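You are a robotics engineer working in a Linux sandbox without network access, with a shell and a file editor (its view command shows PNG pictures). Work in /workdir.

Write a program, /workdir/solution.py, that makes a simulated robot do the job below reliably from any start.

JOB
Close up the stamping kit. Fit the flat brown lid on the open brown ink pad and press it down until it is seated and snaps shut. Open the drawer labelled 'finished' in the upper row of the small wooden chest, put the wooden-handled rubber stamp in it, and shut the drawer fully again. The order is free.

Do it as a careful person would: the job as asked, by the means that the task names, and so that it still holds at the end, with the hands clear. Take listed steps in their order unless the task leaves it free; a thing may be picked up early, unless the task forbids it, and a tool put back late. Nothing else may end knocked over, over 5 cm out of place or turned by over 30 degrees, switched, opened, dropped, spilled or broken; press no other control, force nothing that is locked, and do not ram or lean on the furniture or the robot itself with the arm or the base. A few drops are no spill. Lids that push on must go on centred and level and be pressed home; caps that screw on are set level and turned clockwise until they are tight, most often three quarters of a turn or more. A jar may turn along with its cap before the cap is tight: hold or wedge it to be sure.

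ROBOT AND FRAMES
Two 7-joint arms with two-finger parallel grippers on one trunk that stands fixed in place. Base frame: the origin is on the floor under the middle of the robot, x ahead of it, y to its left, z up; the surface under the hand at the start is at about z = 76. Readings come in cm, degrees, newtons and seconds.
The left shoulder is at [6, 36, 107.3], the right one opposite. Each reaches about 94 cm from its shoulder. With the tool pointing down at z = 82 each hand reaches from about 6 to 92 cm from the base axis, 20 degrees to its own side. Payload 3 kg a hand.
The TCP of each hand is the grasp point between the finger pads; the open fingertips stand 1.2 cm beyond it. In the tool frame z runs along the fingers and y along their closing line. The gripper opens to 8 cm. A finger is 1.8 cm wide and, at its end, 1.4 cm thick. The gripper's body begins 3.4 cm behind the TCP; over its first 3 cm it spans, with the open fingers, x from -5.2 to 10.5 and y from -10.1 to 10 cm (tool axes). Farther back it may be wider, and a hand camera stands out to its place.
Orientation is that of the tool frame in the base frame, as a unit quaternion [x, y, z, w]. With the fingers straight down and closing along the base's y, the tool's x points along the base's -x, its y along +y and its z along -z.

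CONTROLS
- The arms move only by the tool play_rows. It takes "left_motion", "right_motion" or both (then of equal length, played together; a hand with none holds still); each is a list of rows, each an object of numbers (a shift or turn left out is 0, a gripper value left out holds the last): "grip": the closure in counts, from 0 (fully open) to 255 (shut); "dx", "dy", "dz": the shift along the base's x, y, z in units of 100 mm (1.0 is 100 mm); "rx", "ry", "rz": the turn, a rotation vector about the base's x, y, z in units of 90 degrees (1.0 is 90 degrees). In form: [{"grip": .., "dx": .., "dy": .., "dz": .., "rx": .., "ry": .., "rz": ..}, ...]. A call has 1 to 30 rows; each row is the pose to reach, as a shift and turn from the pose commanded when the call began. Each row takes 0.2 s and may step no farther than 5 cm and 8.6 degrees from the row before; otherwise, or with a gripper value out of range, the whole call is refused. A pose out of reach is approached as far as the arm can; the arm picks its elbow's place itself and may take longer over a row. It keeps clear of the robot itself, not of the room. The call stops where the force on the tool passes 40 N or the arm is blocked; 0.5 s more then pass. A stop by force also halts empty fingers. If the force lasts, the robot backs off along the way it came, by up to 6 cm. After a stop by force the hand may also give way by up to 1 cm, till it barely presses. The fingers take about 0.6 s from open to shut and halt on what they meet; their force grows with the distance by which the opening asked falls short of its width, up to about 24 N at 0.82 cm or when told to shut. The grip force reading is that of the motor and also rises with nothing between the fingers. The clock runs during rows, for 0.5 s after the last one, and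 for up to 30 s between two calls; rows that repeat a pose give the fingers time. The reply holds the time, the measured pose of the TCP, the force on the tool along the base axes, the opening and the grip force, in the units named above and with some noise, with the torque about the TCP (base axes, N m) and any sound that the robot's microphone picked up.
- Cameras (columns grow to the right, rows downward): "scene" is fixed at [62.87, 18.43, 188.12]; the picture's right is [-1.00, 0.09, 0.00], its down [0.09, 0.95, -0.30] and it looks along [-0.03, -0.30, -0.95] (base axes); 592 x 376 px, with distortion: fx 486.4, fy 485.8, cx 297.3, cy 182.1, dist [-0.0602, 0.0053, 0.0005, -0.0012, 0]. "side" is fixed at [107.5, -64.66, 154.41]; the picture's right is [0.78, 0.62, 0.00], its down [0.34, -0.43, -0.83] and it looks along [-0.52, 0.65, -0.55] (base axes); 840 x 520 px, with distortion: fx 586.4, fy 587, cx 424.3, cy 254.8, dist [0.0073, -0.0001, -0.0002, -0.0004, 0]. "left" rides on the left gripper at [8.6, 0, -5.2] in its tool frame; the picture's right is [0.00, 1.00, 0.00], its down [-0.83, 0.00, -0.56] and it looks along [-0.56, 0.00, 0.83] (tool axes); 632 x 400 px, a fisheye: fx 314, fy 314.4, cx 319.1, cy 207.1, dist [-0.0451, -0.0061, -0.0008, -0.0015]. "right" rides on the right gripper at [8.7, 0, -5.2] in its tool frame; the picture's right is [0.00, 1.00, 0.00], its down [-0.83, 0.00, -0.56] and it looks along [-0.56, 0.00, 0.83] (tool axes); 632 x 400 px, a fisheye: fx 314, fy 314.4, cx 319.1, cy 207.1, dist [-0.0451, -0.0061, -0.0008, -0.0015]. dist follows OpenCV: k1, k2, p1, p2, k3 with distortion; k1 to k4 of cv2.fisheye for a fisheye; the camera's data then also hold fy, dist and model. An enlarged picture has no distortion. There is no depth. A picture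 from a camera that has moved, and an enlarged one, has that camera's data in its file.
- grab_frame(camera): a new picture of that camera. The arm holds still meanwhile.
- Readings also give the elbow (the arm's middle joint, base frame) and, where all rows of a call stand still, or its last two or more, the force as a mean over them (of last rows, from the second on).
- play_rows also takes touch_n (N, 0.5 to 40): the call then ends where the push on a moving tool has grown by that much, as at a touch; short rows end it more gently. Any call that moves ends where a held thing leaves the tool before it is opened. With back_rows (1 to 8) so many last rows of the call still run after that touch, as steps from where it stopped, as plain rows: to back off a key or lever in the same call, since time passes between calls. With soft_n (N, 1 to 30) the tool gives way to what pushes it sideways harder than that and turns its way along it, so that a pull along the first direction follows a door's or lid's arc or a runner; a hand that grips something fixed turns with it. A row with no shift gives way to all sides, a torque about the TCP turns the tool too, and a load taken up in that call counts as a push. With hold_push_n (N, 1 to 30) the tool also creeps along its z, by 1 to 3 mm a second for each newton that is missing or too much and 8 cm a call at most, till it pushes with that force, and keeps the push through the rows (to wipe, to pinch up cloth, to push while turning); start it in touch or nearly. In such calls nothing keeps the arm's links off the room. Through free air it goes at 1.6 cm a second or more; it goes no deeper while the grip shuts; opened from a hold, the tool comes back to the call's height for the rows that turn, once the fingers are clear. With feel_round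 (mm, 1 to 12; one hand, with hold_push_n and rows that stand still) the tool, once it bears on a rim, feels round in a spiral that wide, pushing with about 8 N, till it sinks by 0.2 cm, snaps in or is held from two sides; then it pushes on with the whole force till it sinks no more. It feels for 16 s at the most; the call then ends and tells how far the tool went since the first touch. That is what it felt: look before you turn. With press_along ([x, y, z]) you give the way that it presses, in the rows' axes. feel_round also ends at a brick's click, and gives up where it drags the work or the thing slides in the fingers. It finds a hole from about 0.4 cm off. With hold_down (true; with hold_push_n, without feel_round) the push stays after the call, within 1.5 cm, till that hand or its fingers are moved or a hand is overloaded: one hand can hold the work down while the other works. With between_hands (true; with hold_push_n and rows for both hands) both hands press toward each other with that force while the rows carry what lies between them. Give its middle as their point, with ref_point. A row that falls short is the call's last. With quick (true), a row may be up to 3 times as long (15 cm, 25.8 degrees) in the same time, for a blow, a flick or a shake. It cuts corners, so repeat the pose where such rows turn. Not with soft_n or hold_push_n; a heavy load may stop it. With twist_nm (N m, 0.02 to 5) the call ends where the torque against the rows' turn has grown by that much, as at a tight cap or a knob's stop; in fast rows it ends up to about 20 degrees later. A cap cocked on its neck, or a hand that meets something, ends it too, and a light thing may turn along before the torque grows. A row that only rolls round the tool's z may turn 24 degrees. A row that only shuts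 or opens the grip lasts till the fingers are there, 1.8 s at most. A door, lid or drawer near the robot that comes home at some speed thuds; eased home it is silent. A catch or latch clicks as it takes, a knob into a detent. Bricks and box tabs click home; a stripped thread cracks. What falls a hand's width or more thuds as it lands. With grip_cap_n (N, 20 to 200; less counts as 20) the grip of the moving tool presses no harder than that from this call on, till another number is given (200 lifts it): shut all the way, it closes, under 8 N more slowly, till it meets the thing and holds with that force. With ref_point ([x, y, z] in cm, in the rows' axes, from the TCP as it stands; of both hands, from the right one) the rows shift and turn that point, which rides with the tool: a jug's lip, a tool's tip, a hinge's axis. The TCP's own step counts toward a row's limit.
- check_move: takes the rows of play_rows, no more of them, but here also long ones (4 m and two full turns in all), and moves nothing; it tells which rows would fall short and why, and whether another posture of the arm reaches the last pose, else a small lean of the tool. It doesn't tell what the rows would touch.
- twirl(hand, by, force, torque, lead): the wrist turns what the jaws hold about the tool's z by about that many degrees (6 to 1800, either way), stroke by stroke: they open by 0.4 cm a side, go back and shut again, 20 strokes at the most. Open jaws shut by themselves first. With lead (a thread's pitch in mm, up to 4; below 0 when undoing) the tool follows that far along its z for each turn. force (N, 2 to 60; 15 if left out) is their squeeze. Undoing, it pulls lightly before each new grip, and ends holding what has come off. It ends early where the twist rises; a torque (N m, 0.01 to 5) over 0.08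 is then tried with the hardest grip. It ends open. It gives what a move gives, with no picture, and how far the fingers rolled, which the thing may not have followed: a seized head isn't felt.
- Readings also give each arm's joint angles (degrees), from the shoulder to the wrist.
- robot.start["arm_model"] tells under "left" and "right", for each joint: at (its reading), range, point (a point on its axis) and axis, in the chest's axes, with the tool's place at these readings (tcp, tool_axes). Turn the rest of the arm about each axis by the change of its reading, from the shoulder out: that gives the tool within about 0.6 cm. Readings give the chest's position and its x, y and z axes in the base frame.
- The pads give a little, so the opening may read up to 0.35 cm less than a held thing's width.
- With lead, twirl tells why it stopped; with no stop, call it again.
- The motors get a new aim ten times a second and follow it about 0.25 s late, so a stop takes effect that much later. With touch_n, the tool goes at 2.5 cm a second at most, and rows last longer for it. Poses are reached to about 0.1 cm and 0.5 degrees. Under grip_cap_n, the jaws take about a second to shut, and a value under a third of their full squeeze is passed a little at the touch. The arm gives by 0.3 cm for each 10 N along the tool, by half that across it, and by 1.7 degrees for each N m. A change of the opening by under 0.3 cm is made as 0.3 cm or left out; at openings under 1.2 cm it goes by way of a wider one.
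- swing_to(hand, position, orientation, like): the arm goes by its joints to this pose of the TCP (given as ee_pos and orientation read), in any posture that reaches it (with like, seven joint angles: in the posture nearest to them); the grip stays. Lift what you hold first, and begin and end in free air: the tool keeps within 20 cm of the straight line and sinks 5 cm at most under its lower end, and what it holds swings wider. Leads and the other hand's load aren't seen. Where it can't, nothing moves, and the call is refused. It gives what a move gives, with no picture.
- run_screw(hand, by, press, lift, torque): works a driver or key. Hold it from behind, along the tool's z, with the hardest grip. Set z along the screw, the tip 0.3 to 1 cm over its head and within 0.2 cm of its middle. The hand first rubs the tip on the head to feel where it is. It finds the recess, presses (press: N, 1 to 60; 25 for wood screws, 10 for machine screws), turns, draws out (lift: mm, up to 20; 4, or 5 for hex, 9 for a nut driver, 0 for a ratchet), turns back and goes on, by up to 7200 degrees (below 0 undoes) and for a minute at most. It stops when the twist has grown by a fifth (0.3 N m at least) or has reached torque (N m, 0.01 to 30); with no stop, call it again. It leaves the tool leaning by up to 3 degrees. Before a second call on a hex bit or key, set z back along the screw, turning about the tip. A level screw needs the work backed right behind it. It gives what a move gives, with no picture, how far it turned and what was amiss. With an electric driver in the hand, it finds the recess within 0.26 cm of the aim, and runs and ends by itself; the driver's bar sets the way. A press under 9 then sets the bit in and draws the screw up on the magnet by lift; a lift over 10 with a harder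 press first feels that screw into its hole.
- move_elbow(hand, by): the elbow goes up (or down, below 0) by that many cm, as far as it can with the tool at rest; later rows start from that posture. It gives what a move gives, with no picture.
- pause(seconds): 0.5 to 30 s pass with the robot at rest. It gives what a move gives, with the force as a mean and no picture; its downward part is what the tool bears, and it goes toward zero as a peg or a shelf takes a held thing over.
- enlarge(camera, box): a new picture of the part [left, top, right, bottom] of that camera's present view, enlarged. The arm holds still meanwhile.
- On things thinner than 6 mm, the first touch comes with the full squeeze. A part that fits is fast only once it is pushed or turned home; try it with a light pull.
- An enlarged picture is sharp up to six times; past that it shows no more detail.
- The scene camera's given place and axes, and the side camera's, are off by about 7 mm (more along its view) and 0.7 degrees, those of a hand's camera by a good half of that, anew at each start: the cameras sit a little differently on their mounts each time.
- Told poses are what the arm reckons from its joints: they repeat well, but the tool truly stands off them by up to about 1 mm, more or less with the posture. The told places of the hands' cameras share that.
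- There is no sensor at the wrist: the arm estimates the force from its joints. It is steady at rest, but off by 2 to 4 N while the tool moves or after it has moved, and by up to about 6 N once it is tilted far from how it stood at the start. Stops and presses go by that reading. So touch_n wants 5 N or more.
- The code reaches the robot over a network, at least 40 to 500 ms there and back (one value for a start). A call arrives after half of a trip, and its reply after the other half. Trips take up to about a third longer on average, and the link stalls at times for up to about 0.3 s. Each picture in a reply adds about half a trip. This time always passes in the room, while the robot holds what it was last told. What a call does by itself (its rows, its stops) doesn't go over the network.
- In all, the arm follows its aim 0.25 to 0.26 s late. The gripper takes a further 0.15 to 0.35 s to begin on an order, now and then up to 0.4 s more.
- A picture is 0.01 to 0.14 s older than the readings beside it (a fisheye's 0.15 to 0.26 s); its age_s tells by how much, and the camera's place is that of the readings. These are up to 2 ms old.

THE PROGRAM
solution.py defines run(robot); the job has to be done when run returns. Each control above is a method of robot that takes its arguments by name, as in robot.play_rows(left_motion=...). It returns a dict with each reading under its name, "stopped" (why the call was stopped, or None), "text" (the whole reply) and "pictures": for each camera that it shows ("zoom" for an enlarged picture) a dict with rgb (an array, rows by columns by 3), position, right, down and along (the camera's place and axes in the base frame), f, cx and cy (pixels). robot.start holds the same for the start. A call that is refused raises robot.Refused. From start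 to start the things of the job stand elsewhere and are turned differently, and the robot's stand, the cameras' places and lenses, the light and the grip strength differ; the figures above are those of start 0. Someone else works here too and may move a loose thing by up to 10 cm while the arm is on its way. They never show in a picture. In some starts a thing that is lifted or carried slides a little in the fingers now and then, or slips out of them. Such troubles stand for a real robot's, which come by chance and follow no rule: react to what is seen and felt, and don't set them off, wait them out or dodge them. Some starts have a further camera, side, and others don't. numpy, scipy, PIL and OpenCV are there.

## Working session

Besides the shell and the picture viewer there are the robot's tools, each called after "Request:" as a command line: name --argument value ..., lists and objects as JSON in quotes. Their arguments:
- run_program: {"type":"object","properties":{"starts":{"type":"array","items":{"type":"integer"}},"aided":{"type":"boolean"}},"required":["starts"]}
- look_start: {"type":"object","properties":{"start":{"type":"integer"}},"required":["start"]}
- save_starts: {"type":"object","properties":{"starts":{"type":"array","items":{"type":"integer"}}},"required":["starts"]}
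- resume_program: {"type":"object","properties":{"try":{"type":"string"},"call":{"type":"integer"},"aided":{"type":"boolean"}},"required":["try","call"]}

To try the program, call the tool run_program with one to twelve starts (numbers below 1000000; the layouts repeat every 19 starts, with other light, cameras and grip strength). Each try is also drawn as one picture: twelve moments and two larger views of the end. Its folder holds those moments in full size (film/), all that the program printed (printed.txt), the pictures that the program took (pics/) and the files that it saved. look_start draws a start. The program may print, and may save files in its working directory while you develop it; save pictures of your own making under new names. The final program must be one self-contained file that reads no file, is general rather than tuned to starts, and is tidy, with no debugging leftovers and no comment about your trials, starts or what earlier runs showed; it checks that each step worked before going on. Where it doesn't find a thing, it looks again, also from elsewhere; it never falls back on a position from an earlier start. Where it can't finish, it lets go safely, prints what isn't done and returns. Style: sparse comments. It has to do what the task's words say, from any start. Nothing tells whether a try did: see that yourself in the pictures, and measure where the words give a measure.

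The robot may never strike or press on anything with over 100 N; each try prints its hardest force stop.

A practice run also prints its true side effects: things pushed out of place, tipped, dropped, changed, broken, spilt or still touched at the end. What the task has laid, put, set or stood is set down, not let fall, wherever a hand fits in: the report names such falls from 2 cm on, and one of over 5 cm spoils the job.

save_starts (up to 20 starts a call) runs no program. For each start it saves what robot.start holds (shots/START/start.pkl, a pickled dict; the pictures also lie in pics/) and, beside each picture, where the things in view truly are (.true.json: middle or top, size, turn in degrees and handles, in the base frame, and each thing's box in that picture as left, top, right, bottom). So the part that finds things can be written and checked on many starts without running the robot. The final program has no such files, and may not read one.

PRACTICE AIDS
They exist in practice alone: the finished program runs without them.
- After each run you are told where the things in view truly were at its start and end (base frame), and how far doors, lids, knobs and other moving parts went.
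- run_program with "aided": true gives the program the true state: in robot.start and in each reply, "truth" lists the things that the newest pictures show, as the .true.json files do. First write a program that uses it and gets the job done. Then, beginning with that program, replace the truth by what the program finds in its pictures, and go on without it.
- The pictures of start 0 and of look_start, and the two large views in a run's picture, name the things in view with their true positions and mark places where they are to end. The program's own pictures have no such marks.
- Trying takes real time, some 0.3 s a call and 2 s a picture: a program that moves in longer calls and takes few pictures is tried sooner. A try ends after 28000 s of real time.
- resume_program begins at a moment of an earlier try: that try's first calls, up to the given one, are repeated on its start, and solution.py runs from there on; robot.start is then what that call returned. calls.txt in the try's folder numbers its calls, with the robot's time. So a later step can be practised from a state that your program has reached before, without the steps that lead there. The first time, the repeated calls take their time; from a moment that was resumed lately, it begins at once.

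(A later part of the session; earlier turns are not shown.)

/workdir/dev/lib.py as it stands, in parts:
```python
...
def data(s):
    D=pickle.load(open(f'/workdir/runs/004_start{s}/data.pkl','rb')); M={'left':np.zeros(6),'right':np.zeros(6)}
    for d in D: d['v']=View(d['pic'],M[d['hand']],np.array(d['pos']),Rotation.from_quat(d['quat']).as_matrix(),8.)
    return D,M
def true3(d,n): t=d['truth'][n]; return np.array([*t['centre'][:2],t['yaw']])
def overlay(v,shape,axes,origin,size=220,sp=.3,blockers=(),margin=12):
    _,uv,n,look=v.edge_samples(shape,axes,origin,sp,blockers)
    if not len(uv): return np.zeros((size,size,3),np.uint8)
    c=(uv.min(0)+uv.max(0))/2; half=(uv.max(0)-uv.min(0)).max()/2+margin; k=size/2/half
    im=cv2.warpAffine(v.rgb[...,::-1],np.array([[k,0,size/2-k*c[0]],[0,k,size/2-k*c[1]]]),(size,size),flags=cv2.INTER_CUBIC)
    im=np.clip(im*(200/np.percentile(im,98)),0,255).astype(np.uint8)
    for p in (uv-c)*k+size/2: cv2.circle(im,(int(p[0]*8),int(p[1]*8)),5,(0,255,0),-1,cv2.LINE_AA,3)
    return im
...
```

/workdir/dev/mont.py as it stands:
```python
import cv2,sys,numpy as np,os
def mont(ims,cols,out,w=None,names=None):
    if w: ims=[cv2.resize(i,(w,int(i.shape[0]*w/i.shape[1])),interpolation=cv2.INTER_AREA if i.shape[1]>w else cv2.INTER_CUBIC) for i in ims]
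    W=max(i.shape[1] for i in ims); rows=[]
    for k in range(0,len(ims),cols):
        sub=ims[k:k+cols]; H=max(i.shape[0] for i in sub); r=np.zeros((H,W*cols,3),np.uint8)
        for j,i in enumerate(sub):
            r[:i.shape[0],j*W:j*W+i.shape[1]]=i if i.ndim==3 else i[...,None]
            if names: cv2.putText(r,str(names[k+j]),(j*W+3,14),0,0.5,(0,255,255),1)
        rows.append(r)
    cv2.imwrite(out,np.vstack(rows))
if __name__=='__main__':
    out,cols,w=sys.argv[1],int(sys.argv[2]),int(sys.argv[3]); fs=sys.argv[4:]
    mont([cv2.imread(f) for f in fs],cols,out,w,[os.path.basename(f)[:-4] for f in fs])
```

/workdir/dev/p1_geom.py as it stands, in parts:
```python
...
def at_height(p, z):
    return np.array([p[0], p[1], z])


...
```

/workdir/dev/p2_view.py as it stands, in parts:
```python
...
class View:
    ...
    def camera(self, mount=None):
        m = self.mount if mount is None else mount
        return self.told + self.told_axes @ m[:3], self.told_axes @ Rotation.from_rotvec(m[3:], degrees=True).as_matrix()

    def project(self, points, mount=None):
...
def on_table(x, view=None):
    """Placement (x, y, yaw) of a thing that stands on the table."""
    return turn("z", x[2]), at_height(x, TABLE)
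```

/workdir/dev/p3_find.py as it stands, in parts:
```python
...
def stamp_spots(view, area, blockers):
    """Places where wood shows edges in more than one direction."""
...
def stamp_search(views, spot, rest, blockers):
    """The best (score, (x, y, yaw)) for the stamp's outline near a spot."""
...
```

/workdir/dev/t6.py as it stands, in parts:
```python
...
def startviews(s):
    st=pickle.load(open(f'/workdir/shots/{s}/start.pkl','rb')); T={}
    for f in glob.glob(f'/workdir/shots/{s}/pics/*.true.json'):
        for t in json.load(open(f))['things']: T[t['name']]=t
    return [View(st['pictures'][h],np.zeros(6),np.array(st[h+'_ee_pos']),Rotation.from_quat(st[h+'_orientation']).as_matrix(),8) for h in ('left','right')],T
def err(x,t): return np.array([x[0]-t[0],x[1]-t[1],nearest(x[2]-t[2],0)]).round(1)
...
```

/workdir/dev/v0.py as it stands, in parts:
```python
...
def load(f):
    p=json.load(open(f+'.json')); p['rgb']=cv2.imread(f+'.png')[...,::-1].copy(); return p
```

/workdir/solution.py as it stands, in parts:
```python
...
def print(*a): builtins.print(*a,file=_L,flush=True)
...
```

```bash
cd /workdir; cat dev/p3_find.py dev/lib.py dev/t6.py dev/mech_base.py
```

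```text
# ---------------------------------------------------------------- finding things

WORK_AREA = (20.0, 95.0, -62.0, 48.0)


def around(p, radius):
    return p[0] - radius, p[0] + radius, p[1] - radius, p[1] + radius


def plan_view(view, area, height, cell, blockers=()):
    """The picture's channels laid flat at a height over the table, the cells' places, and which are in sight."""
    x, y = np.meshgrid(np.arange(area[0], area[1], cell), np.arange(area[2], area[3], cell), indexing="ij")
    points = np.dstack([x, y, np.full(x.shape, TABLE + height)])
    return view.sample(view.project(points)), points, view.sees(points, blockers)


def peaks(score, size, floor, count):
    found = np.argwhere((score == maximum_filter(score, size)) & (score > floor))
    return sorted(map(tuple, found), key=lambda ij: -score[ij])[:count]


def find_flats(view, area=WORK_AREA, blockers=()):
    """The best lid and the best open pad in sight, as {name: (score, (x, y, yaw))}."""
    cell = 0.25
    plan, points, seen = plan_view(view, area, 0.9, cell, blockers)
    brown = np.where(seen, 3 * plan[..., 1] - 0.7 * plan[..., 0], np.nan).astype(np.float32)
    known, brown = seen.astype(np.float32), np.nan_to_num(brown)
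    gx, gy = np.mgrid[-28:29, -28:29] * cell

    def bands(yaw):
        u, v = turn("z", yaw)[:2, :2].T @ np.array([gx.ravel(), gy.ravel()])
        out = []
        for a, b, half, length in ((u, v, 4.65, 2.6), (-u, v, 4.65, 2.6), (v, u, 3.05, 4.2), (-v, u, 3.05, 4.2)):
            side = np.abs(b) < length
            out.append([(side & (np.abs(a - half - d) < 0.26)).reshape(gx.shape) for d in (-0.4, 0.75)])
        return out, ((np.abs(u) < 3.3) & (np.abs(v) < 1.7)).reshape(gx.shape)

    def mean(image, mask):
        return cv2.filter2D(image, -1, (mask / mask.sum()).astype(np.float32), borderType=cv2.BORDER_CONSTANT)

    yaws = np.arange(0, 180, 7.5)
    scores = []
    for yaw in yaws:
        sides = bands(yaw)[0]
        steps = np.sort([mean(brown, inside) - mean(brown, outside) for inside, outside in sides], 0)
        whole = mean(known, np.any([m for side in sides for m in side], 0)) > 0.97
        scores.append(whole * np.minimum((2 * steps[0] + steps[1]) / 3, 3 * steps[0] + 0.2))
    best, found = np.max(scores, 0), {}
    padded = np.pad(plan, ((28, 28), (28, 28), (0, 0)), mode="edge")
    for i, j in peaks(best, 21, 0.25, 8):
        yaw = yaws[np.argmax([s[i, j] for s in scores])]
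        sides, middle = bands(yaw)
        patch = padded[i:i + 57, j:j + 57]
        frame, table = (np.median(patch[np.any([side[k] for side in sides], 0)], 0) for k in (0, 1))
        frame, middle = frame - table, np.median(patch[middle], 0) - table
        if frame[1] < 0.03:
            continue
        name = "lid" if middle[1] > 0.09 and middle[1] > frame[1] - 0.05 else "pad" if middle[0] < -0.5 else None
        if name:
            found.setdefault(name, (float(best[i, j]), np.array([*points[i, j, :2], yaw])))
    return found


def edge_field(view):
    """Brightness edges as a doubled-angle direction field, of length up to 1."""
    if view.grain is None:
        g = view.channels[..., 0]
        g = cv2.GaussianBlur(g, (0, 0), 0.6) - 0.8 * cv2.GaussianBlur(g, (0, 0), 4)
        dv, du = np.gradient(g)
        power = cv2.GaussianBlur(du * du + dv * dv, (0, 0), 1.0)
        field = cv2.GaussianBlur(np.dstack([du * du - dv * dv, 2 * du * dv]), (0, 0), 1.0)
        view.grain = field / (power + 0.012 ** 2)[..., None]
    return view.grain


def stamp_spots(view, area, blockers):
    """Places where wood shows edges in more than one direction."""
    cell = 0.25
    plan, points, seen = plan_view(view, area, 2.5, cell, blockers)
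    if seen.sum() < 400:
        return []
    colour = cv2.GaussianBlur(plan, (0, 0), 1.5)
    table = np.percentile(colour[seen], 60, axis=0)
    wood = seen & (np.abs(colour[..., 1] - table[1]) < 0.08) & (colour[..., 2] - table[2] > -0.09)
    wood = cv2.erode(wood.astype(np.uint8), np.ones((3, 3))).astype(np.float32)
    field = view.sample(view.project(points), edge_field(view)) * wood[..., None]
    spread = (cv2.GaussianBlur(np.linalg.norm(field, axis=2), (0, 0), 6)
              - 0.8 * np.linalg.norm(cv2.GaussianBlur(field, (0, 0), 6), axis=2))
    return [points[ij] for ij in peaks(spread, 15, 0.03, 12)]


def stamp_place(x, rest):
    """Axes and origin of the stamp with its middle over (x, y), turned by yaw, in a pose of rest."""
    axes = turn("z", x[2]) @ rest[0]
    return axes, at_height(x, TABLE + rest[1]) - axes @ [0, 0, STAMP_TOP / 2]


STANDING = (np.eye(3), STAMP_TOP / 2)


def stamp_search(views, spot, rest, blockers):
    """The best (score, (x, y, yaw)) for the stamp's outline near a spot."""
    shifts = np.array([(a, b, 0) for a in np.arange(-2.4, 2.5, 0.2) for b in np.arange(-2.4, 2.5, 0.2)])
    best = (0.0, None)
    for yaw in np.arange(0, 180 if rest is STANDING else 360, 12):
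        axes, origin = stamp_place([spot[0], spot[1], yaw], rest)
        scores = []
        for view in views:
            points, uv, normal, _ = view.edge_samples(STAMP, axes, origin, 0.45, blockers)
            if len(points) > 35:
                rate = view.project(at_height(spot, TABLE + 3) + np.eye(3)) - view.project(at_height(spot, TABLE + 3))
                field = view.sample(uv + (shifts @ rate)[:, None], edge_field(view))
                doubled = np.c_[normal[:, 0] ** 2 - normal[:, 1] ** 2, 2 * normal[:, 0] * normal[:, 1]]
                scores.append((field * doubled).sum(2).mean(1))
        if scores:
            score = np.mean(scores, 0)
            if score.max() > best[0]:
                best = (float(score.max()), np.array([*(spot + shifts[score.argmax()])[:2], yaw]))
    return best


def find_chest(views):
    """Search for two rows of three white labels over brass knobs; gives (score, (x, y, yaw))."""
    x, y, yaw = np.meshgrid(np.arange(50, 105, 0.5), np.arange(-40, 50, 0.8), np.arange(-30, 31, 3.0), indexing="ij")
    cos, sin = np.cos(np.radians(yaw)), np.sin(np.radians(yaw))
    total = np.zeros(x.shape)
    area, cell = (40, 115, -60, 70), 0.25
    for view in views:
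        for knob_z in KNOB_Z:
            for depth, height, sign in ((0.0, knob_z, 1), (FRONT, knob_z + LABEL_OVER_KNOB, -1)):
                plan, _, seen = plan_view(view, area, height, cell)
                spot = sign * (cv2.GaussianBlur(plan[..., 2], (0, 0), 1.5) - cv2.GaussianBlur(plan[..., 2], (0, 0), 8))
                spot = np.clip(spot / (0.15 if sign > 0 else 0.05), -0.3, 1) * seen
                for column in COLUMNS:
                    i = np.rint((x + cos * depth - sin * column - area[0]) / cell).astype(int)
                    j = np.rint((y + sin * depth + cos * column - area[2]) / cell).astype(int)
                    total += spot[i, j]
    k = np.unravel_index(total.argmax(), total.shape)
    return float(total[k]) / (12 * len(views)), np.array([x[k], y[k], yaw[k]])
import sys,pickle,glob,json,os; sys.path.insert(0,'/workdir/dev')
from mont import mont
for _f in sorted(glob.glob('/workdir/dev/p[1-3]_*.py')): exec(compile(open(_f).read(),_f,'exec'))
np.set_printoptions(precision=2,suppress=True,linewidth=170)
S=[1,2,8,11,12,15,18,22]
def data(s):
    D=pickle.load(open(f'/workdir/runs/004_start{s}/data.pkl','rb')); M={'left':np.zeros(6),'right':np.zeros(6)}
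    for d in D: d['v']=View(d['pic'],M[d['hand']],np.array(d['pos']),Rotation.from_quat(d['quat']).as_matrix(),8.)
    return D,M
def true3(d,n): t=d['truth'][n]; return np.array([*t['centre'][:2],t['yaw']])
def overlay(v,shape,axes,origin,size=220,sp=.3,blockers=(),margin=12):
    _,uv,n,look=v.edge_samples(shape,axes,origin,sp,blockers)
    if not len(uv): return np.zeros((size,size,3),np.uint8)
    c=(uv.min(0)+uv.max(0))/2; half=(uv.max(0)-uv.min(0)).max()/2+margin; k=size/2/half
    im=cv2.warpAffine(v.rgb[...,::-1],np.array([[k,0,size/2-k*c[0]],[0,k,size/2-k*c[1]]]),(size,size),flags=cv2.INTER_CUBIC)
    im=np.clip(im*(200/np.percentile(im,98)),0,255).astype(np.uint8)
    for p in (uv-c)*k+size/2: cv2.circle(im,(int(p[0]*8),int(p[1]*8)),5,(0,255,0),-1,cv2.LINE_AA,3)
    return im
def loadpic(f):
    p=json.load(open(f+'.json')); p['rgb']=cv2.imread(f+'.png')[...,::-1].copy(); return p
from lib import *
import time
def startviews(s):
    st=pickle.load(open(f'/workdir/shots/{s}/start.pkl','rb')); T={}
    for f in glob.glob(f'/workdir/shots/{s}/pics/*.true.json'):
        for t in json.load(open(f))['things']: T[t['name']]=t
    return [View(st['pictures'][h],np.zeros(6),np.array(st[h+'_ee_pos']),Rotation.from_quat(st[h+'_orientation']).as_matrix(),8) for h in ('left','right')],T
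def err(x,t): return np.array([x[0]-t[0],x[1]-t[1],nearest(x[2]-t[2],0)]).round(1)
if __name__=='__main__':
  sets=[(f's{s}',*startviews(s)) for s in range(0,19,2)]+[(f'd{s}',[d['v'] for d in data(s)[0][:2]],data(s)[0][1]['truth']) for s in S]
  for name,vs,T in sets:
    k=np.array(T['finished drawer']['handles'][0]); t3=lambda n:np.array([*T[n]['centre'][:2],T[n]['yaw']])
    t0=time.time(); sc,ch=find_chest(vs); t1=time.time()
    out=f'{name} chest {sc:.2f} {err(ch,k*[1,1,0]+[0,12.8,0])}'
    bl=[(CHEST_BODY,*on_table(ch))]
    for v in vs:
        F=find_flats(v,blockers=bl)
        for n,t in (('lid',k*[1,1,0]+[-17,1.3,90]),('pad',t3('dye ink pad'))):
            out+=f' {n} '+(f'{F[n][0]:.2f} {np.abs(err(F[n][1],t)[:2]).max():.1f}' if n in F else '---- ---')
    t2=time.time()
    R=sorted([stamp_search(vs,p,STANDING,bl) for v in vs for p in stamp_spots(v,WORK_AREA,bl)],key=lambda r:-r[0])
    R=[r for r in R if r[1] is not None]; t=t3('rubber stamp')
    good=[r for r in R if gap(r[1],t)<2]; bad=[r for r in R if gap(r[1],t)>=4]
    print(out,'stamp',(round(good[0][0],2),err(good[0][1],t)) if good else None,'other %.2f'%bad[0][0],'t %.1f %.1f %.1f'%(t1-t0,t2-t1,time.time()-t2))
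import numpy as np, time
import builtins
_L=open('log.txt','w')
def print(*a): builtins.print(*a,file=_L,flush=True)
from scipy.spatial.transform import Rotation as Rot
DOWN=np.diag([-1.,1,-1])
def tool(yaw,tilt=0,roll=0):
    return Rot.from_euler('ZYZ',[yaw,-tilt,roll],degrees=True).as_matrix()@DOWN
def cnt(w): return int(round(255*(1-w/8)))
class B:
    def __init__(s,r): s.r=r; s.last=r.start; s.T={}; s.note(r.start)
    def note(s,r):
        for t in r.get('truth',[]): s.T[t['name']]=t
        return r
    def pose(s,h): return np.array(s.last[h+'_ee_pos']),Rot.from_quat(s.last[h+'_orientation']).as_matrix()
    def play(s,h,rows,tag='',**kw):
        L=s.last=s.note(s.r.play_rows(**{h+'_motion':rows},**kw))
        extra={k:v for k,v in L.items() if not k.startswith(('left_','right_','chest','text','truth','pictures','clock','stopped','left joints','right joints'))}
        print(tag,h,L[h+'_ee_pos'],L[h+'_orientation'],'F',L[h+'_ft_force'],'T',L[h+'_torque'],'op',L[h+'_opening'],L[h+'_grip_force'],L['stopped'],np.round(L[h+'_joint angles']).astype(int).tolist(),extra)
        return L
    def move(s,h,p,R=None,grip=None,step=4.,tag='move',**kw):
        while True:
            p0,R0=s.pose(h)
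            d=np.array(p)-p0; rv=Rot.from_matrix((R0 if R is None else R)@R0.T).as_rotvec(degrees=True)
            n=int(max(1,np.ceil(np.linalg.norm(d)/step),np.ceil(np.linalg.norm(rv)/8)))
            rows=[]
            for i in list(range(1,min(n,29)+1))+[min(n,29)]:
                a=d*i/n/10;b=rv*i/n/90
                row=dict(dx=a[0],dy=a[1],dz=a[2],rx=b[0],ry=b[1],rz=b[2])
                if grip is not None: row['grip']=grip
                rows.append({k:float(v) for k,v in row.items()})
            L=s.play(h,rows,tag,**kw)
            if n<=29 or L['stopped']: return L
    def grip(s,h,g,**kw): return s.play(h,[dict(grip=g)]*4,'grip',**kw)
    def pic(s,h): return s.note(s.r.grab_frame(camera=h))
    def look(s,h,target,dist,yaw,tilt,roll=0):
        R=tool(yaw,tilt,roll); al=R@np.array([-.56,0,.83])
        s.move(h,np.array(target)-al*dist-R@np.array([8.6,0,-5.2]),R)
        return s.pic(h)
    def show(s,*names):
        for n in names: print('   TRUE',{k:v for k,v in s.T.get(n,{}).items() if k in('name','centre','yaw','tilt','now','foot_top_z')})
def wrap(a,c=0,m=180): return (a-c+m/2)%m-m/2+c
```

```bash
cd /workdir; cat solution.py; ls runs; cat dev/kin.py; cat dev/t5.py; ls shots/0 shots/0/pics; python3 -c "
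import json
d=json.load(open('shots/0/pics/000_left.true.json'))
for t in d['things']: print(t)
"
```

```text
import numpy as np, time
import builtins
_L=open('log.txt','w')
def print(*a): builtins.print(*a,file=_L,flush=True)
from scipy.spatial.transform import Rotation as Rot
DOWN=np.diag([-1.,1,-1])
def tool(yaw,tilt=0,roll=0):
    return Rot.from_euler('ZYZ',[yaw,-tilt,roll],degrees=True).as_matrix()@DOWN
def cnt(w): return int(round(255*(1-w/8)))
class B:
    def __init__(s,r): s.r=r; s.last=r.start; s.T={}; s.note(r.start)
    def note(s,r):
        for t in r.get('truth',[]): s.T[t['name']]=t
        return r
    def pose(s,h): return np.array(s.last[h+'_ee_pos']),Rot.from_quat(s.last[h+'_orientation']).as_matrix()
    def play(s,h,rows,tag='',**kw):
        L=s.last=s.note(s.r.play_rows(**{h+'_motion':rows},**kw))
        extra={k:v for k,v in L.items() if not k.startswith(('left_','right_','chest','text','truth','pictures','clock','stopped','left joints','right joints'))}
        print(tag,h,L[h+'_ee_pos'],L[h+'_orientation'],'F',L[h+'_ft_force'],'T',L[h+'_torque'],'op',L[h+'_opening'],L[h+'_grip_force'],L['stopped'],np.round(L[h+'_joint angles']).astype(int).tolist(),extra)
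        return L
    def move(s,h,p,R=None,grip=None,step=4.,tag='move',**kw):
        while True:
            p0,R0=s.pose(h)
            d=np.array(p)-p0; rv=Rot.from_matrix((R0 if R is None else R)@R0.T).as_rotvec(degrees=True)
            n=int(max(1,np.ceil(np.linalg.norm(d)/step),np.ceil(np.linalg.norm(rv)/8)))
            rows=[]
            for i in list(range(1,min(n,29)+1))+[min(n,29)]:
                a=d*i/n/10;b=rv*i/n/90
                row=dict(dx=a[0],dy=a[1],dz=a[2],rx=b[0],ry=b[1],rz=b[2])
                if grip is not None: row['grip']=grip
                rows.append({k:float(v) for k,v in row.items()})
            L=s.play(h,rows,tag,**kw)
            if n<=29 or L['stopped']: return L
    def grip(s,h,g,**kw): return s.play(h,[dict(grip=g)]*4,'grip',**kw)
    def pic(s,h): return s.note(s.r.grab_frame(camera=h))
    def look(s,h,target,dist,yaw,tilt,roll=0):
        R=tool(yaw,tilt,roll); al=R@np.array([-.56,0,.83])
        s.move(h,np.array(target)-al*dist-R@np.array([8.6,0,-5.2]),R)
        return s.pic(h)
    def show(s,*names):
        for n in names: print('   TRUE',{k:v for k,v in s.T.get(n,{}).items() if k in('name','centre','yaw','tilt','now','foot_top_z')})
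def wrap(a,c=0,m=180): return (a-c+m/2)%m-m/2+c
def run(robot):
    b=B(robot); h='right'
    mode={-81:0,75:1,-54:2}[int(b.T['dye ink pad']['yaw'])]
    b.move('left',[40,42,120])
    k=np.array(b.T['finished drawer']['handles'][0])
    b.move(h,k+[-17,1.3,-7],tool(90)); b.pic(h); b.pic('scene')
    lid=b.T['ink pad lid']; pad=b.T['dye ink pad']
    ly=wrap(lid['yaw'],45); py=wrap(pad['yaw'],60)
    c=np.array(lid['centre'])
    b.move(h,[c[0],c[1],82],tool(ly))
    b.move(h,[c[0],c[1],77.4],step=1); b.grip(h,255)
    b.move(h,[c[0],c[1],81],step=1.5)
    for o in (0.55,0.4,0.3,0.2,0.1):
        c=np.array(b.T['dye ink pad']['centre']); py=wrap(b.T['dye ink pad']['yaw'],60); R=tool(py+(o*14 if mode==2 else 0))
        off=R[:,mode]*o if mode<2 else 0
        b.move(h,np.array([c[0],c[1],79.5])+off,R,step=3)
        b.move(h,np.array([c[0],c[1],79.2])+off,R,step=3); b.pic(h)
        print('OFFSET',mode,o); b.show('ink pad lid','dye ink pad')
        b.move(h,np.array([c[0],c[1],77.3])+off,R,step=.15,touch_n=6,tag='seat')
        for f in (10,24):
            L=b.play(h,[dict(dx=0)]*8,'press%d'%f,hold_push_n=f)
            if 'heard' in L: break
        b.pic(h); b.show('ink pad lid','dye ink pad')
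        if 'heard' in L: break
        p,_=b.pose(h); b.move(h,p+[0,0,2],step=1); b.pic(h)
    b.grip(h,0); p,_=b.pose(h); b.move(h,p+[0,0,6]); b.pic(h); b.show('ink pad lid','dye ink pad')
002_start0
003_start0
004_start1
004_start11
004_start12
004_start15
004_start18
004_start2
004_start22
004_start8
005_start17
005_start3
005_start5
import numpy as np,pickle
from scipy.spatial.transform import Rotation as Rot
from scipy.optimize import least_squares
st=pickle.load(open('/workdir/shots/0/start.pkl','rb'))
DOWN=np.diag([-1.,1,-1])
def tool(yaw,tilt=0,roll=0):
    return Rot.from_euler('ZY',[yaw,-tilt],degrees=True).as_matrix()@Rot.from_euler('z',roll,degrees=True).as_matrix()@DOWN
def fk(h,q):
    m=st['arm_model'][h]; R=np.eye(3); t=np.zeros(3); pts=[]
    for a,p,ax,qq in zip(m['at'],m['point'],m['axis'],q):
        p=np.array(p); pts.append(R@p+t+[0,0,107.3])
        r=Rot.from_rotvec(np.radians(qq-a)*np.array(ax)).as_matrix()
        t=t+R@(p-r@p); R=R@r
    return R@np.array(m['tcp'])+t+[0,0,107.3], R@np.array(m['tool_axes']).T, pts
def ik(h,p,R,q0,q3=None):
    rg=np.array(st['arm_model'][h]['range'])
    def f(q):
        a,b,_=fk(h,q)
        return np.r_[a-p,Rot.from_matrix(b@R.T).as_rotvec(degrees=True)*.5,(q[2]-(q3 or 0))*0.005]
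    r=least_squares(f,np.clip(q0,rg[:,0]+1,rg[:,1]-1),bounds=(rg[:,0],rg[:,1]))
    return r.x,np.linalg.norm(r.fun[:6])
if __name__=='__main__':
    np.set_printoptions(precision=0,suppress=True,linewidth=150)
    print(fk('left',[49.2, 33.9, -29.4, 103.5, -77.4, 7.1, 104.9])[:2])
    for h in ['left','right']:
      for t,roll in [(50,0),(55,180 if h=='right' else -180)]:
        for p in [(82,3.7),(71,3.7),(72,3.7),(58,3.7),(77,13.7),(58,13.7)]:
            q=np.array(st['arm_model'][h]['at'])
            q,e=ik(h,[55,p[1],105],tool(0),q)
            if roll: q[6]-=180
            for k in np.linspace(0,1,6):
                q,e=ik(h,np.array([55,p[1],105])*(1-k)+k*np.array([*p,89.4]),tool(0,t*k,roll),q)
            print(h,t,roll,p,q,'%.2f'%e,fk(h,q)[2][3])
    for h in ['left','right']:
      for t in (0,10,20):
        for p in [(77,3.7),(72,13.7)]:
          for z in (92.3,104):
            q=np.array(st['arm_model'][h]['at'])
            q,e=ik(h,[*p,z],tool(0,t),q)
            print(h,t,p,z,q,'%.2f'%e)
from lib import *
from scipy.optimize import minimize
def V(f,M):
    return View(loadpic(f),M,np.array([0,0,500.]),np.eye(3),8)
P='/workdir/runs/002_start0/pics/'; Q='/workdir/runs/003_start0/pics/'
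M=np.array([ 0.38,-0.12,-0.29,0.11,-0.27,-0.32])
def tune(vs,mk,x0,pose,reach):
    def c(x):
        t=0
        for v in vs:
            _,uv,n,look=v.edge_samples(mk(x[3:]),*on_table(x[:3]),.15)
            o,st=v.find_edges(uv,n,look,reach); t+=np.mean(np.log1p(o**2))
        return t
    x=np.r_[pose,x0]
    for k in range(3):
        sim=np.vstack([x,x+np.diag(np.r_[.05,.05,.5,np.full(len(x0),.12/(k+1))])])
        r=minimize(c,x,method='Nelder-Mead',options=dict(initial_simplex=sim,maxfev=400)); x=r.x
    print(x,r.fun); return x
mk=lambda d:[Part(Prism(9.4,6.2,0,d[2],0.08,sharp_foot=True),OFF_BROWN),Part(Prism(d[0],d[1],d[2],PAD_TOP,sharp_foot=True),inner=ONTO_BROWN)]
vs=[V(P+n,M) for n in ('003_right','006_right','010_right')]+[V(Q+'016_right',M)]
tune(vs[:3],mk,[7.7,4.5,.7],[50.06,-25.09,3.6],4)
mk=lambda d:[Part(Prism(5.0,3.5,0.4,d[0],d[1]),ANY,ANY,ANY),Part(Prism(d[2],d[2],d[0],d[4]+.1,sides=12),ANY,ANY),Part(Prism(d[3],d[3],d[4],5.9,d[5],sides=20),ANY,ANY,NONE,ANY)]
vs=[V(P+n,M) for n in ('010_right','014_right','006_right','003_right')]
x=tune(vs,mk,[2.5,.2,1.05,2.4,4.3,.45],[50.45,-34.9,161],4)
ims=[overlay(V(P+n,M),mk(x[3:]),*on_table(x[:3]),size=400,sp=.2,margin=40) for n in ('011_zoom','015_zoom')]
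# chest front, rectified, from the calibrated left camera
D,MM=data(18); vs=[d['v'] for d in D if d['tag']=='lid']; t=true3(D[4],'ink pad lid')
fit(vs,LID,on_table,t,[2,2,10],reaches=(14,8,4,2.5,2),mount=MM['left'])
v=D[2]['v']; k=D[2]['truth']['finished drawer']['handles'][0]
for dx in (2.4,):
    yy,zz=np.meshgrid(np.arange(20+12.8,-8,-.05),np.arange(97,76.99,-.05))
    im=v.sample(v.project(np.dstack([yy*0+k[0]+dx,yy+k[1],zz])),v.rgb)[...,::-1].copy()
    for z in range(78,97,2): cv2.line(im,(0,int((97-z)*20)),(12,int((97-z)*20)),(0,0,255)); cv2.putText(im,str(z),(14,int((97-z)*20)+4),0,.35,(0,0,255))
    for y in (0,12.8,25.6): cv2.line(im,(int((32.8-y)*20),0),(int((32.8-y)*20),400),(255,0,0))
    ims.append(im[:400])
cv2.imwrite('/workdir/tmp/a.png',np.hstack(ims))
shots/0:
pics
start.pkl

shots/0/pics:
000_left.json
000_left.png
000_left.true.json
000_right.json
000_right.png
000_right.true.json
000_scene.json
000_scene.png
000_scene.true.json
000_side.json
000_side.png
000_side.true.json
{'name': 'dye ink pad', 'centre': [50.0, -25.1, 76.6], 'size': [9.4, 6.2, 1.3], 'yaw': 4.0, 'tilt': 0, 'foot_top_z': [76.0, 77.3], 'box': [90, 43, 138, 100]}
{'name': 'finished drawer', 'centre': [90.1, 3.7, 89.1], 'handles': [[82.0, 3.7, 89.4]], 'moves': 'slides', 'axis': [-1.0, 0.0, 0.0], 'now': 0.0, 'shut_open': [0.0, 12.0], 'box': [205, 234, 275, 272]}
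{'name': 'rubber stamp', 'centre': [50.4, -34.9, 78.9], 'size': [5.0, 3.5, 5.9], 'yaw': 161.0, 'tilt': 0, 'foot_top_z': [76.0, 81.9], 'handles': [[50.4, -34.9, 81.2]], 'box': [64, 67, 94, 102]}
```

View /workdir/start0/pics/000_side.png

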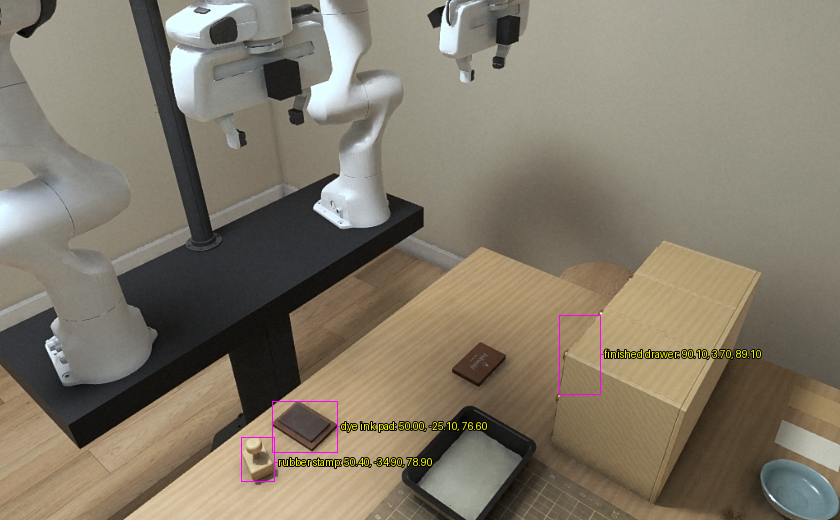

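```bash
cd /workdir/dev; cat > t7.py <<'E'
from lib import *
from t6 import startviews
ims=[]
for s in S:
    D,M=data(s)
    T=D[1]['truth']
    t=true3(D[1],'rubber stamp')
    row=[]
    for d in (D[0],D[1],D[8],D[9]):
        v=d['v']; t=true3(d,'rubber stamp') if 'rubber stamp' in d['truth'] else t
        uv=v.project(at_height(t,79)); dist=np.linalg.norm(v.camera()[0]-at_height(t,79)); half=314*7/dist
        k=80/half
        im=cv2.warpAffine(v.rgb[...,::-1],np.array([[k,0,80-k*uv[0]],[0,k,80-k*uv[1]]]),(160,160),flags=cv2.INTER_CUBIC)
        row.append(im)
    ims.append(np.vstack(row))
cv2.imwrite('/workdir/tmp/a.png',np.hstack(ims))
D,M=data(2); D2,_=data(18)
cv2.imwrite('/workdir/tmp/b.png',np.vstack([np.hstack([d['v'].rgb[...,::-1] for d in DD[:2]]) for DD in (D,D2)]))
E
python3 t7.py
```

```text
(no output)
```

View /workdir/tmp/a.png

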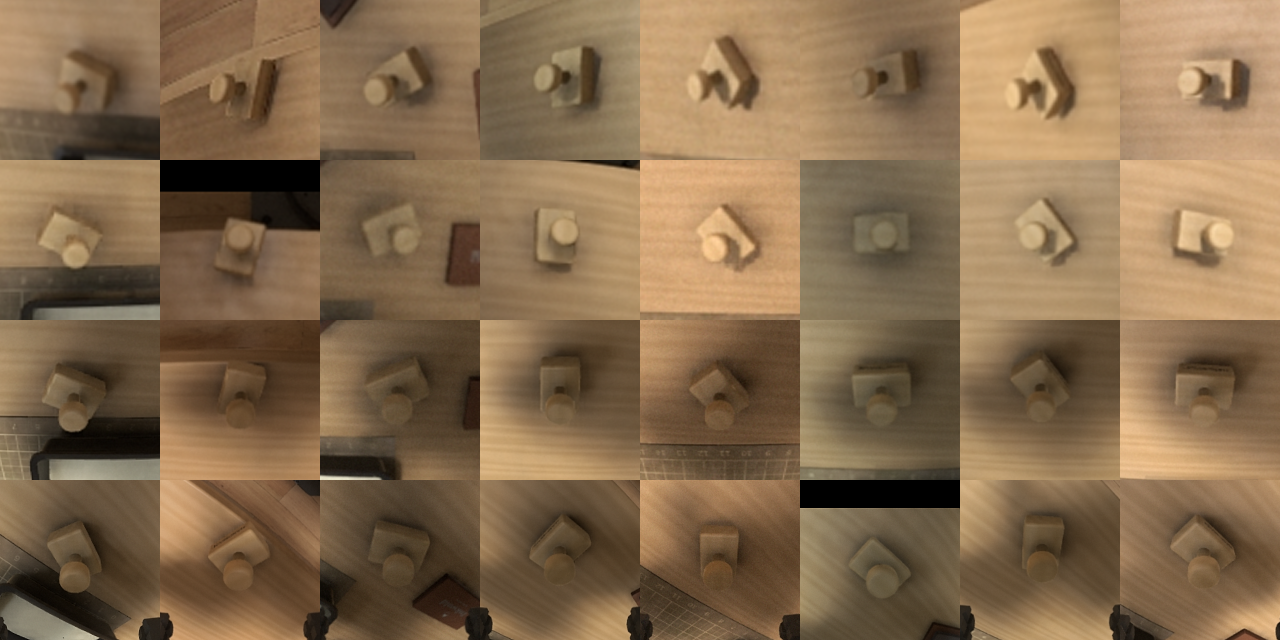

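View /workdir/tmp/b.png

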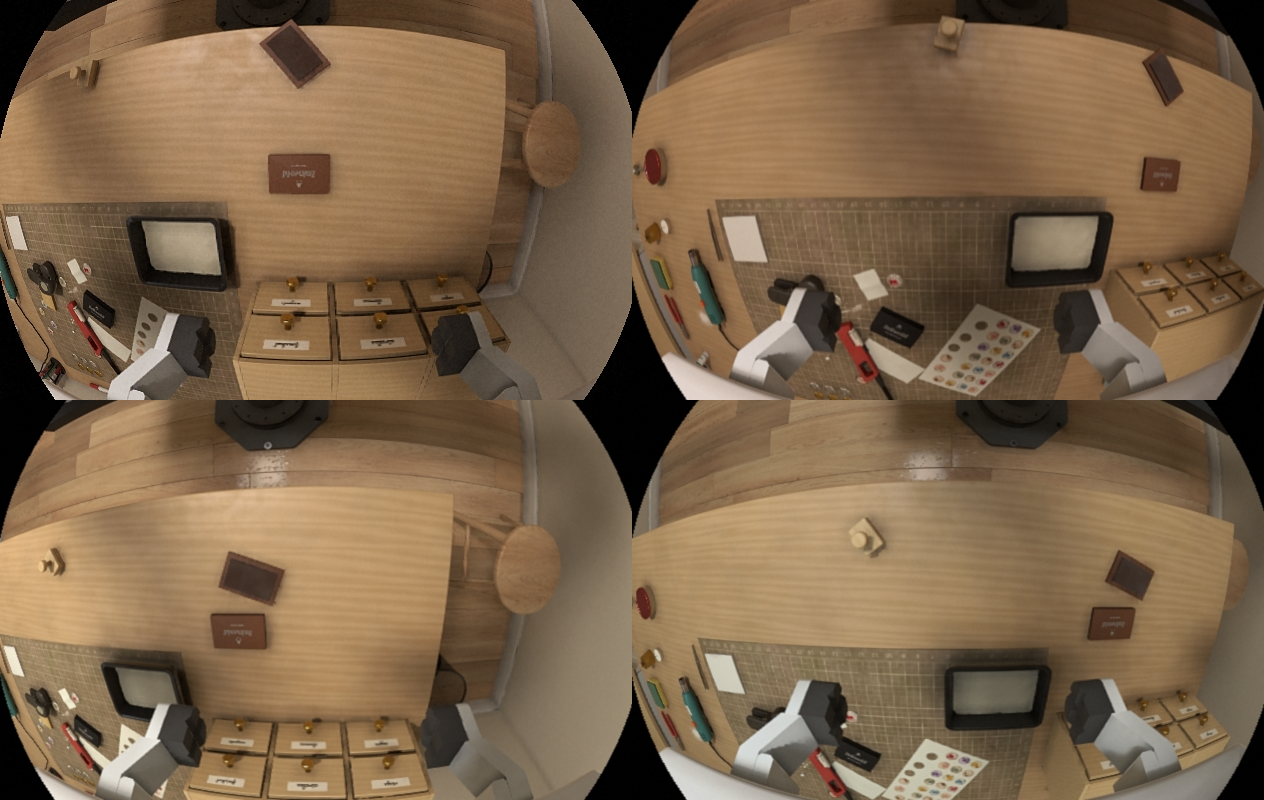

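```bash
cd /workdir/dev; cat > t8.py <<'E'
from lib import *
from t6 import startviews,err
import time
sets=[(f'd{s}',[d['v'] for d in data(s)[0][:2]],data(s)[0][1]['truth']) for s in S]+[(f's{s}',*startviews(s)) for s in (2,6,9,13)]
ims=[]
for name,vs,T in sets:
    k=np.array(T['finished drawer']['handles'][0]); t=np.array([*T['rubber stamp']['centre'][:2],T['rubber stamp']['yaw']])
    bl=[(CHEST_BODY,*on_table(k*[1,1,0]+[0,12.8,0]))]
    row=[]
    for v in vs:
        R=sorted([stamp_search([v],p,STANDING,bl) for p in stamp_spots(v,WORK_AREA,bl)],key=lambda r:-r[0])
        R=[r for r in R if r[1] is not None]
        good=[r for r in R if gap(r[1],t)<2.5]; bad=[r for r in R if gap(r[1],t)>=4]
        print(name,(round(good[0][0],2),err(good[0][1],t)) if good else None,[(round(b[0],2),(b[1][:2]-k[:2]).round().tolist()) for b in bad[:3]])
        row.append(np.hstack([overlay(v,STAMP,*on_table(r[1]),size=100,sp=.6) if r else np.zeros((100,100,3),np.uint8) for r in (good[:1] or [None])+(bad+[None]*3)[:3]]))
    ims.append(np.hstack(row))
cv2.imwrite('/workdir/tmp/a.png',np.vstack(ims))
E
time python3 t8.py
```

```text
d1 (0.42, array([ 0.6, -0.2, -5. ])) [(0.39, [14.0, -62.0]), (0.37, [-33.0, 38.0]), (0.29, [-9.0, 35.0])]
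d1 (0.58, array([ 0.1, -0.7,  7. ])) [(0.32, [-2.0, -37.0]), (0.31, [-37.0, 29.0]), (0.29, [-5.0, -49.0])]
d2 (0.32, array([ 0.3, -0.3, -9. ])) [(0.35, [-10.0, -36.0]), (0.3, [14.0, -64.0]), (0.29, [9.0, -59.0])]
d2 (0.53, array([ 0.4, -0. ,  3. ])) [(0.37, [-1.0, -30.0]), (0.31, [3.0, -32.0]), (0.31, [4.0, -31.0])]
d8 (0.51, array([ 0.3, -1.4, -6. ])) [(0.37, [-30.0, 40.0]), (0.37, [-30.0, 41.0]), (0.32, [-5.0, 38.0])]
d8 (0.54, array([-1. , -0.7,  6. ])) [(0.39, [-6.0, -31.0]), (0.36, [-9.0, -32.0]), (0.32, [2.0, -32.0])]
d11 (0.56, array([-0.1,  0.3,  1. ])) [(0.4, [-28.0, 38.0]), (0.31, [12.0, -62.0]), (0.28, [-38.0, 36.0])]
d11 (0.55, array([-0.8, -0.1, 13. ])) [(0.34, [0.0, -30.0]), (0.32, [-4.0, -37.0]), (0.3, [0.0, -33.0])]
d12 (0.41, array([-0.2, -0.7, -3. ])) [(0.37, [-30.0, 40.0]), (0.35, [-5.0, 38.0]), (0.33, [-30.0, 42.0])]
d12 (0.56, array([-0. ,  0.2, -3. ])) [(0.4, [0.0, -32.0]), (0.34, [14.0, -40.0]), (0.34, [-4.0, -36.0])]
d15 (0.41, array([-0. ,  0.1,  3. ])) [(0.42, [-28.0, 41.0]), (0.41, [-27.0, 42.0]), (0.4, [-3.0, 39.0])]
d15 (0.62, array([-0.6,  0. ,  3. ])) [(0.38, [-7.0, -32.0]), (0.27, [8.0, -23.0]), (0.27, [8.0, -37.0])]
d18 (0.38, array([  0.5,  -1.5, -11. ])) [(0.47, [-33.0, 39.0]), (0.37, [-9.0, 37.0]), (0.35, [14.0, -64.0])]
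d18 (0.56, array([-0.7,  0.1,  1. ])) [(0.43, [-7.0, -31.0]), (0.4, [-6.0, -31.0]), (0.34, [14.0, -41.0])]
d22 (0.51, array([-0. ,  0.4, -1. ])) [(0.36, [-11.0, -35.0]), (0.32, [13.0, -62.0]), (0.31, [5.0, -68.0])]
d22 (0.52, array([-0.8,  0.7, -1. ])) [(0.34, [-2.0, -39.0]), (0.32, [3.0, -39.0]), (0.3, [13.0, -39.0])]
s2 None [(0.33, [-9.0, -35.0]), (0.32, [6.0, -69.0]), (0.28, [14.0, -64.0])]
s2 None [(0.33, [19.0, -42.0]), (0.33, [-40.0, 30.0]), (0.31, [-8.0, -31.0])]
s6 (0.37, array([ -0.4,   0.6, -87. ])) [(0.39, [16.0, -40.0]), (0.35, [13.0, -65.0]), (0.26, [15.0, -40.0])]
s6 (0.63, array([-0.4,  0.4, -3. ])) [(0.32, [13.0, -64.0]), (0.28, [5.0, -43.0]), (0.27, [11.0, -57.0])]
s9 (0.48, array([-0. , -0.7, -6. ])) [(0.31, [5.0, -70.0]), (0.3, [4.0, -62.0]), (0.3, [14.0, -64.0])]
s9 (0.51, array([-0.6, -0.3,  6. ])) [(0.38, [-9.0, -32.0]), (0.34, [13.0, -64.0]), (0.33, [8.0, -54.0])]
s13 (0.36, array([-0.1, -0.1,  3. ])) [(0.37, [13.0, -64.0]), (0.34, [-12.0, 37.0]), (0.29, [4.0, -62.0])]
s13 (0.62, array([-0.5, -0.5,  3. ])) [(0.46, [-4.0, -31.0]), (0.45, [-4.0, -31.0]), (0.34, [13.0, -64.0])]
real	0m24.417s
user	0m27.739s
sys	0m0.751s
```

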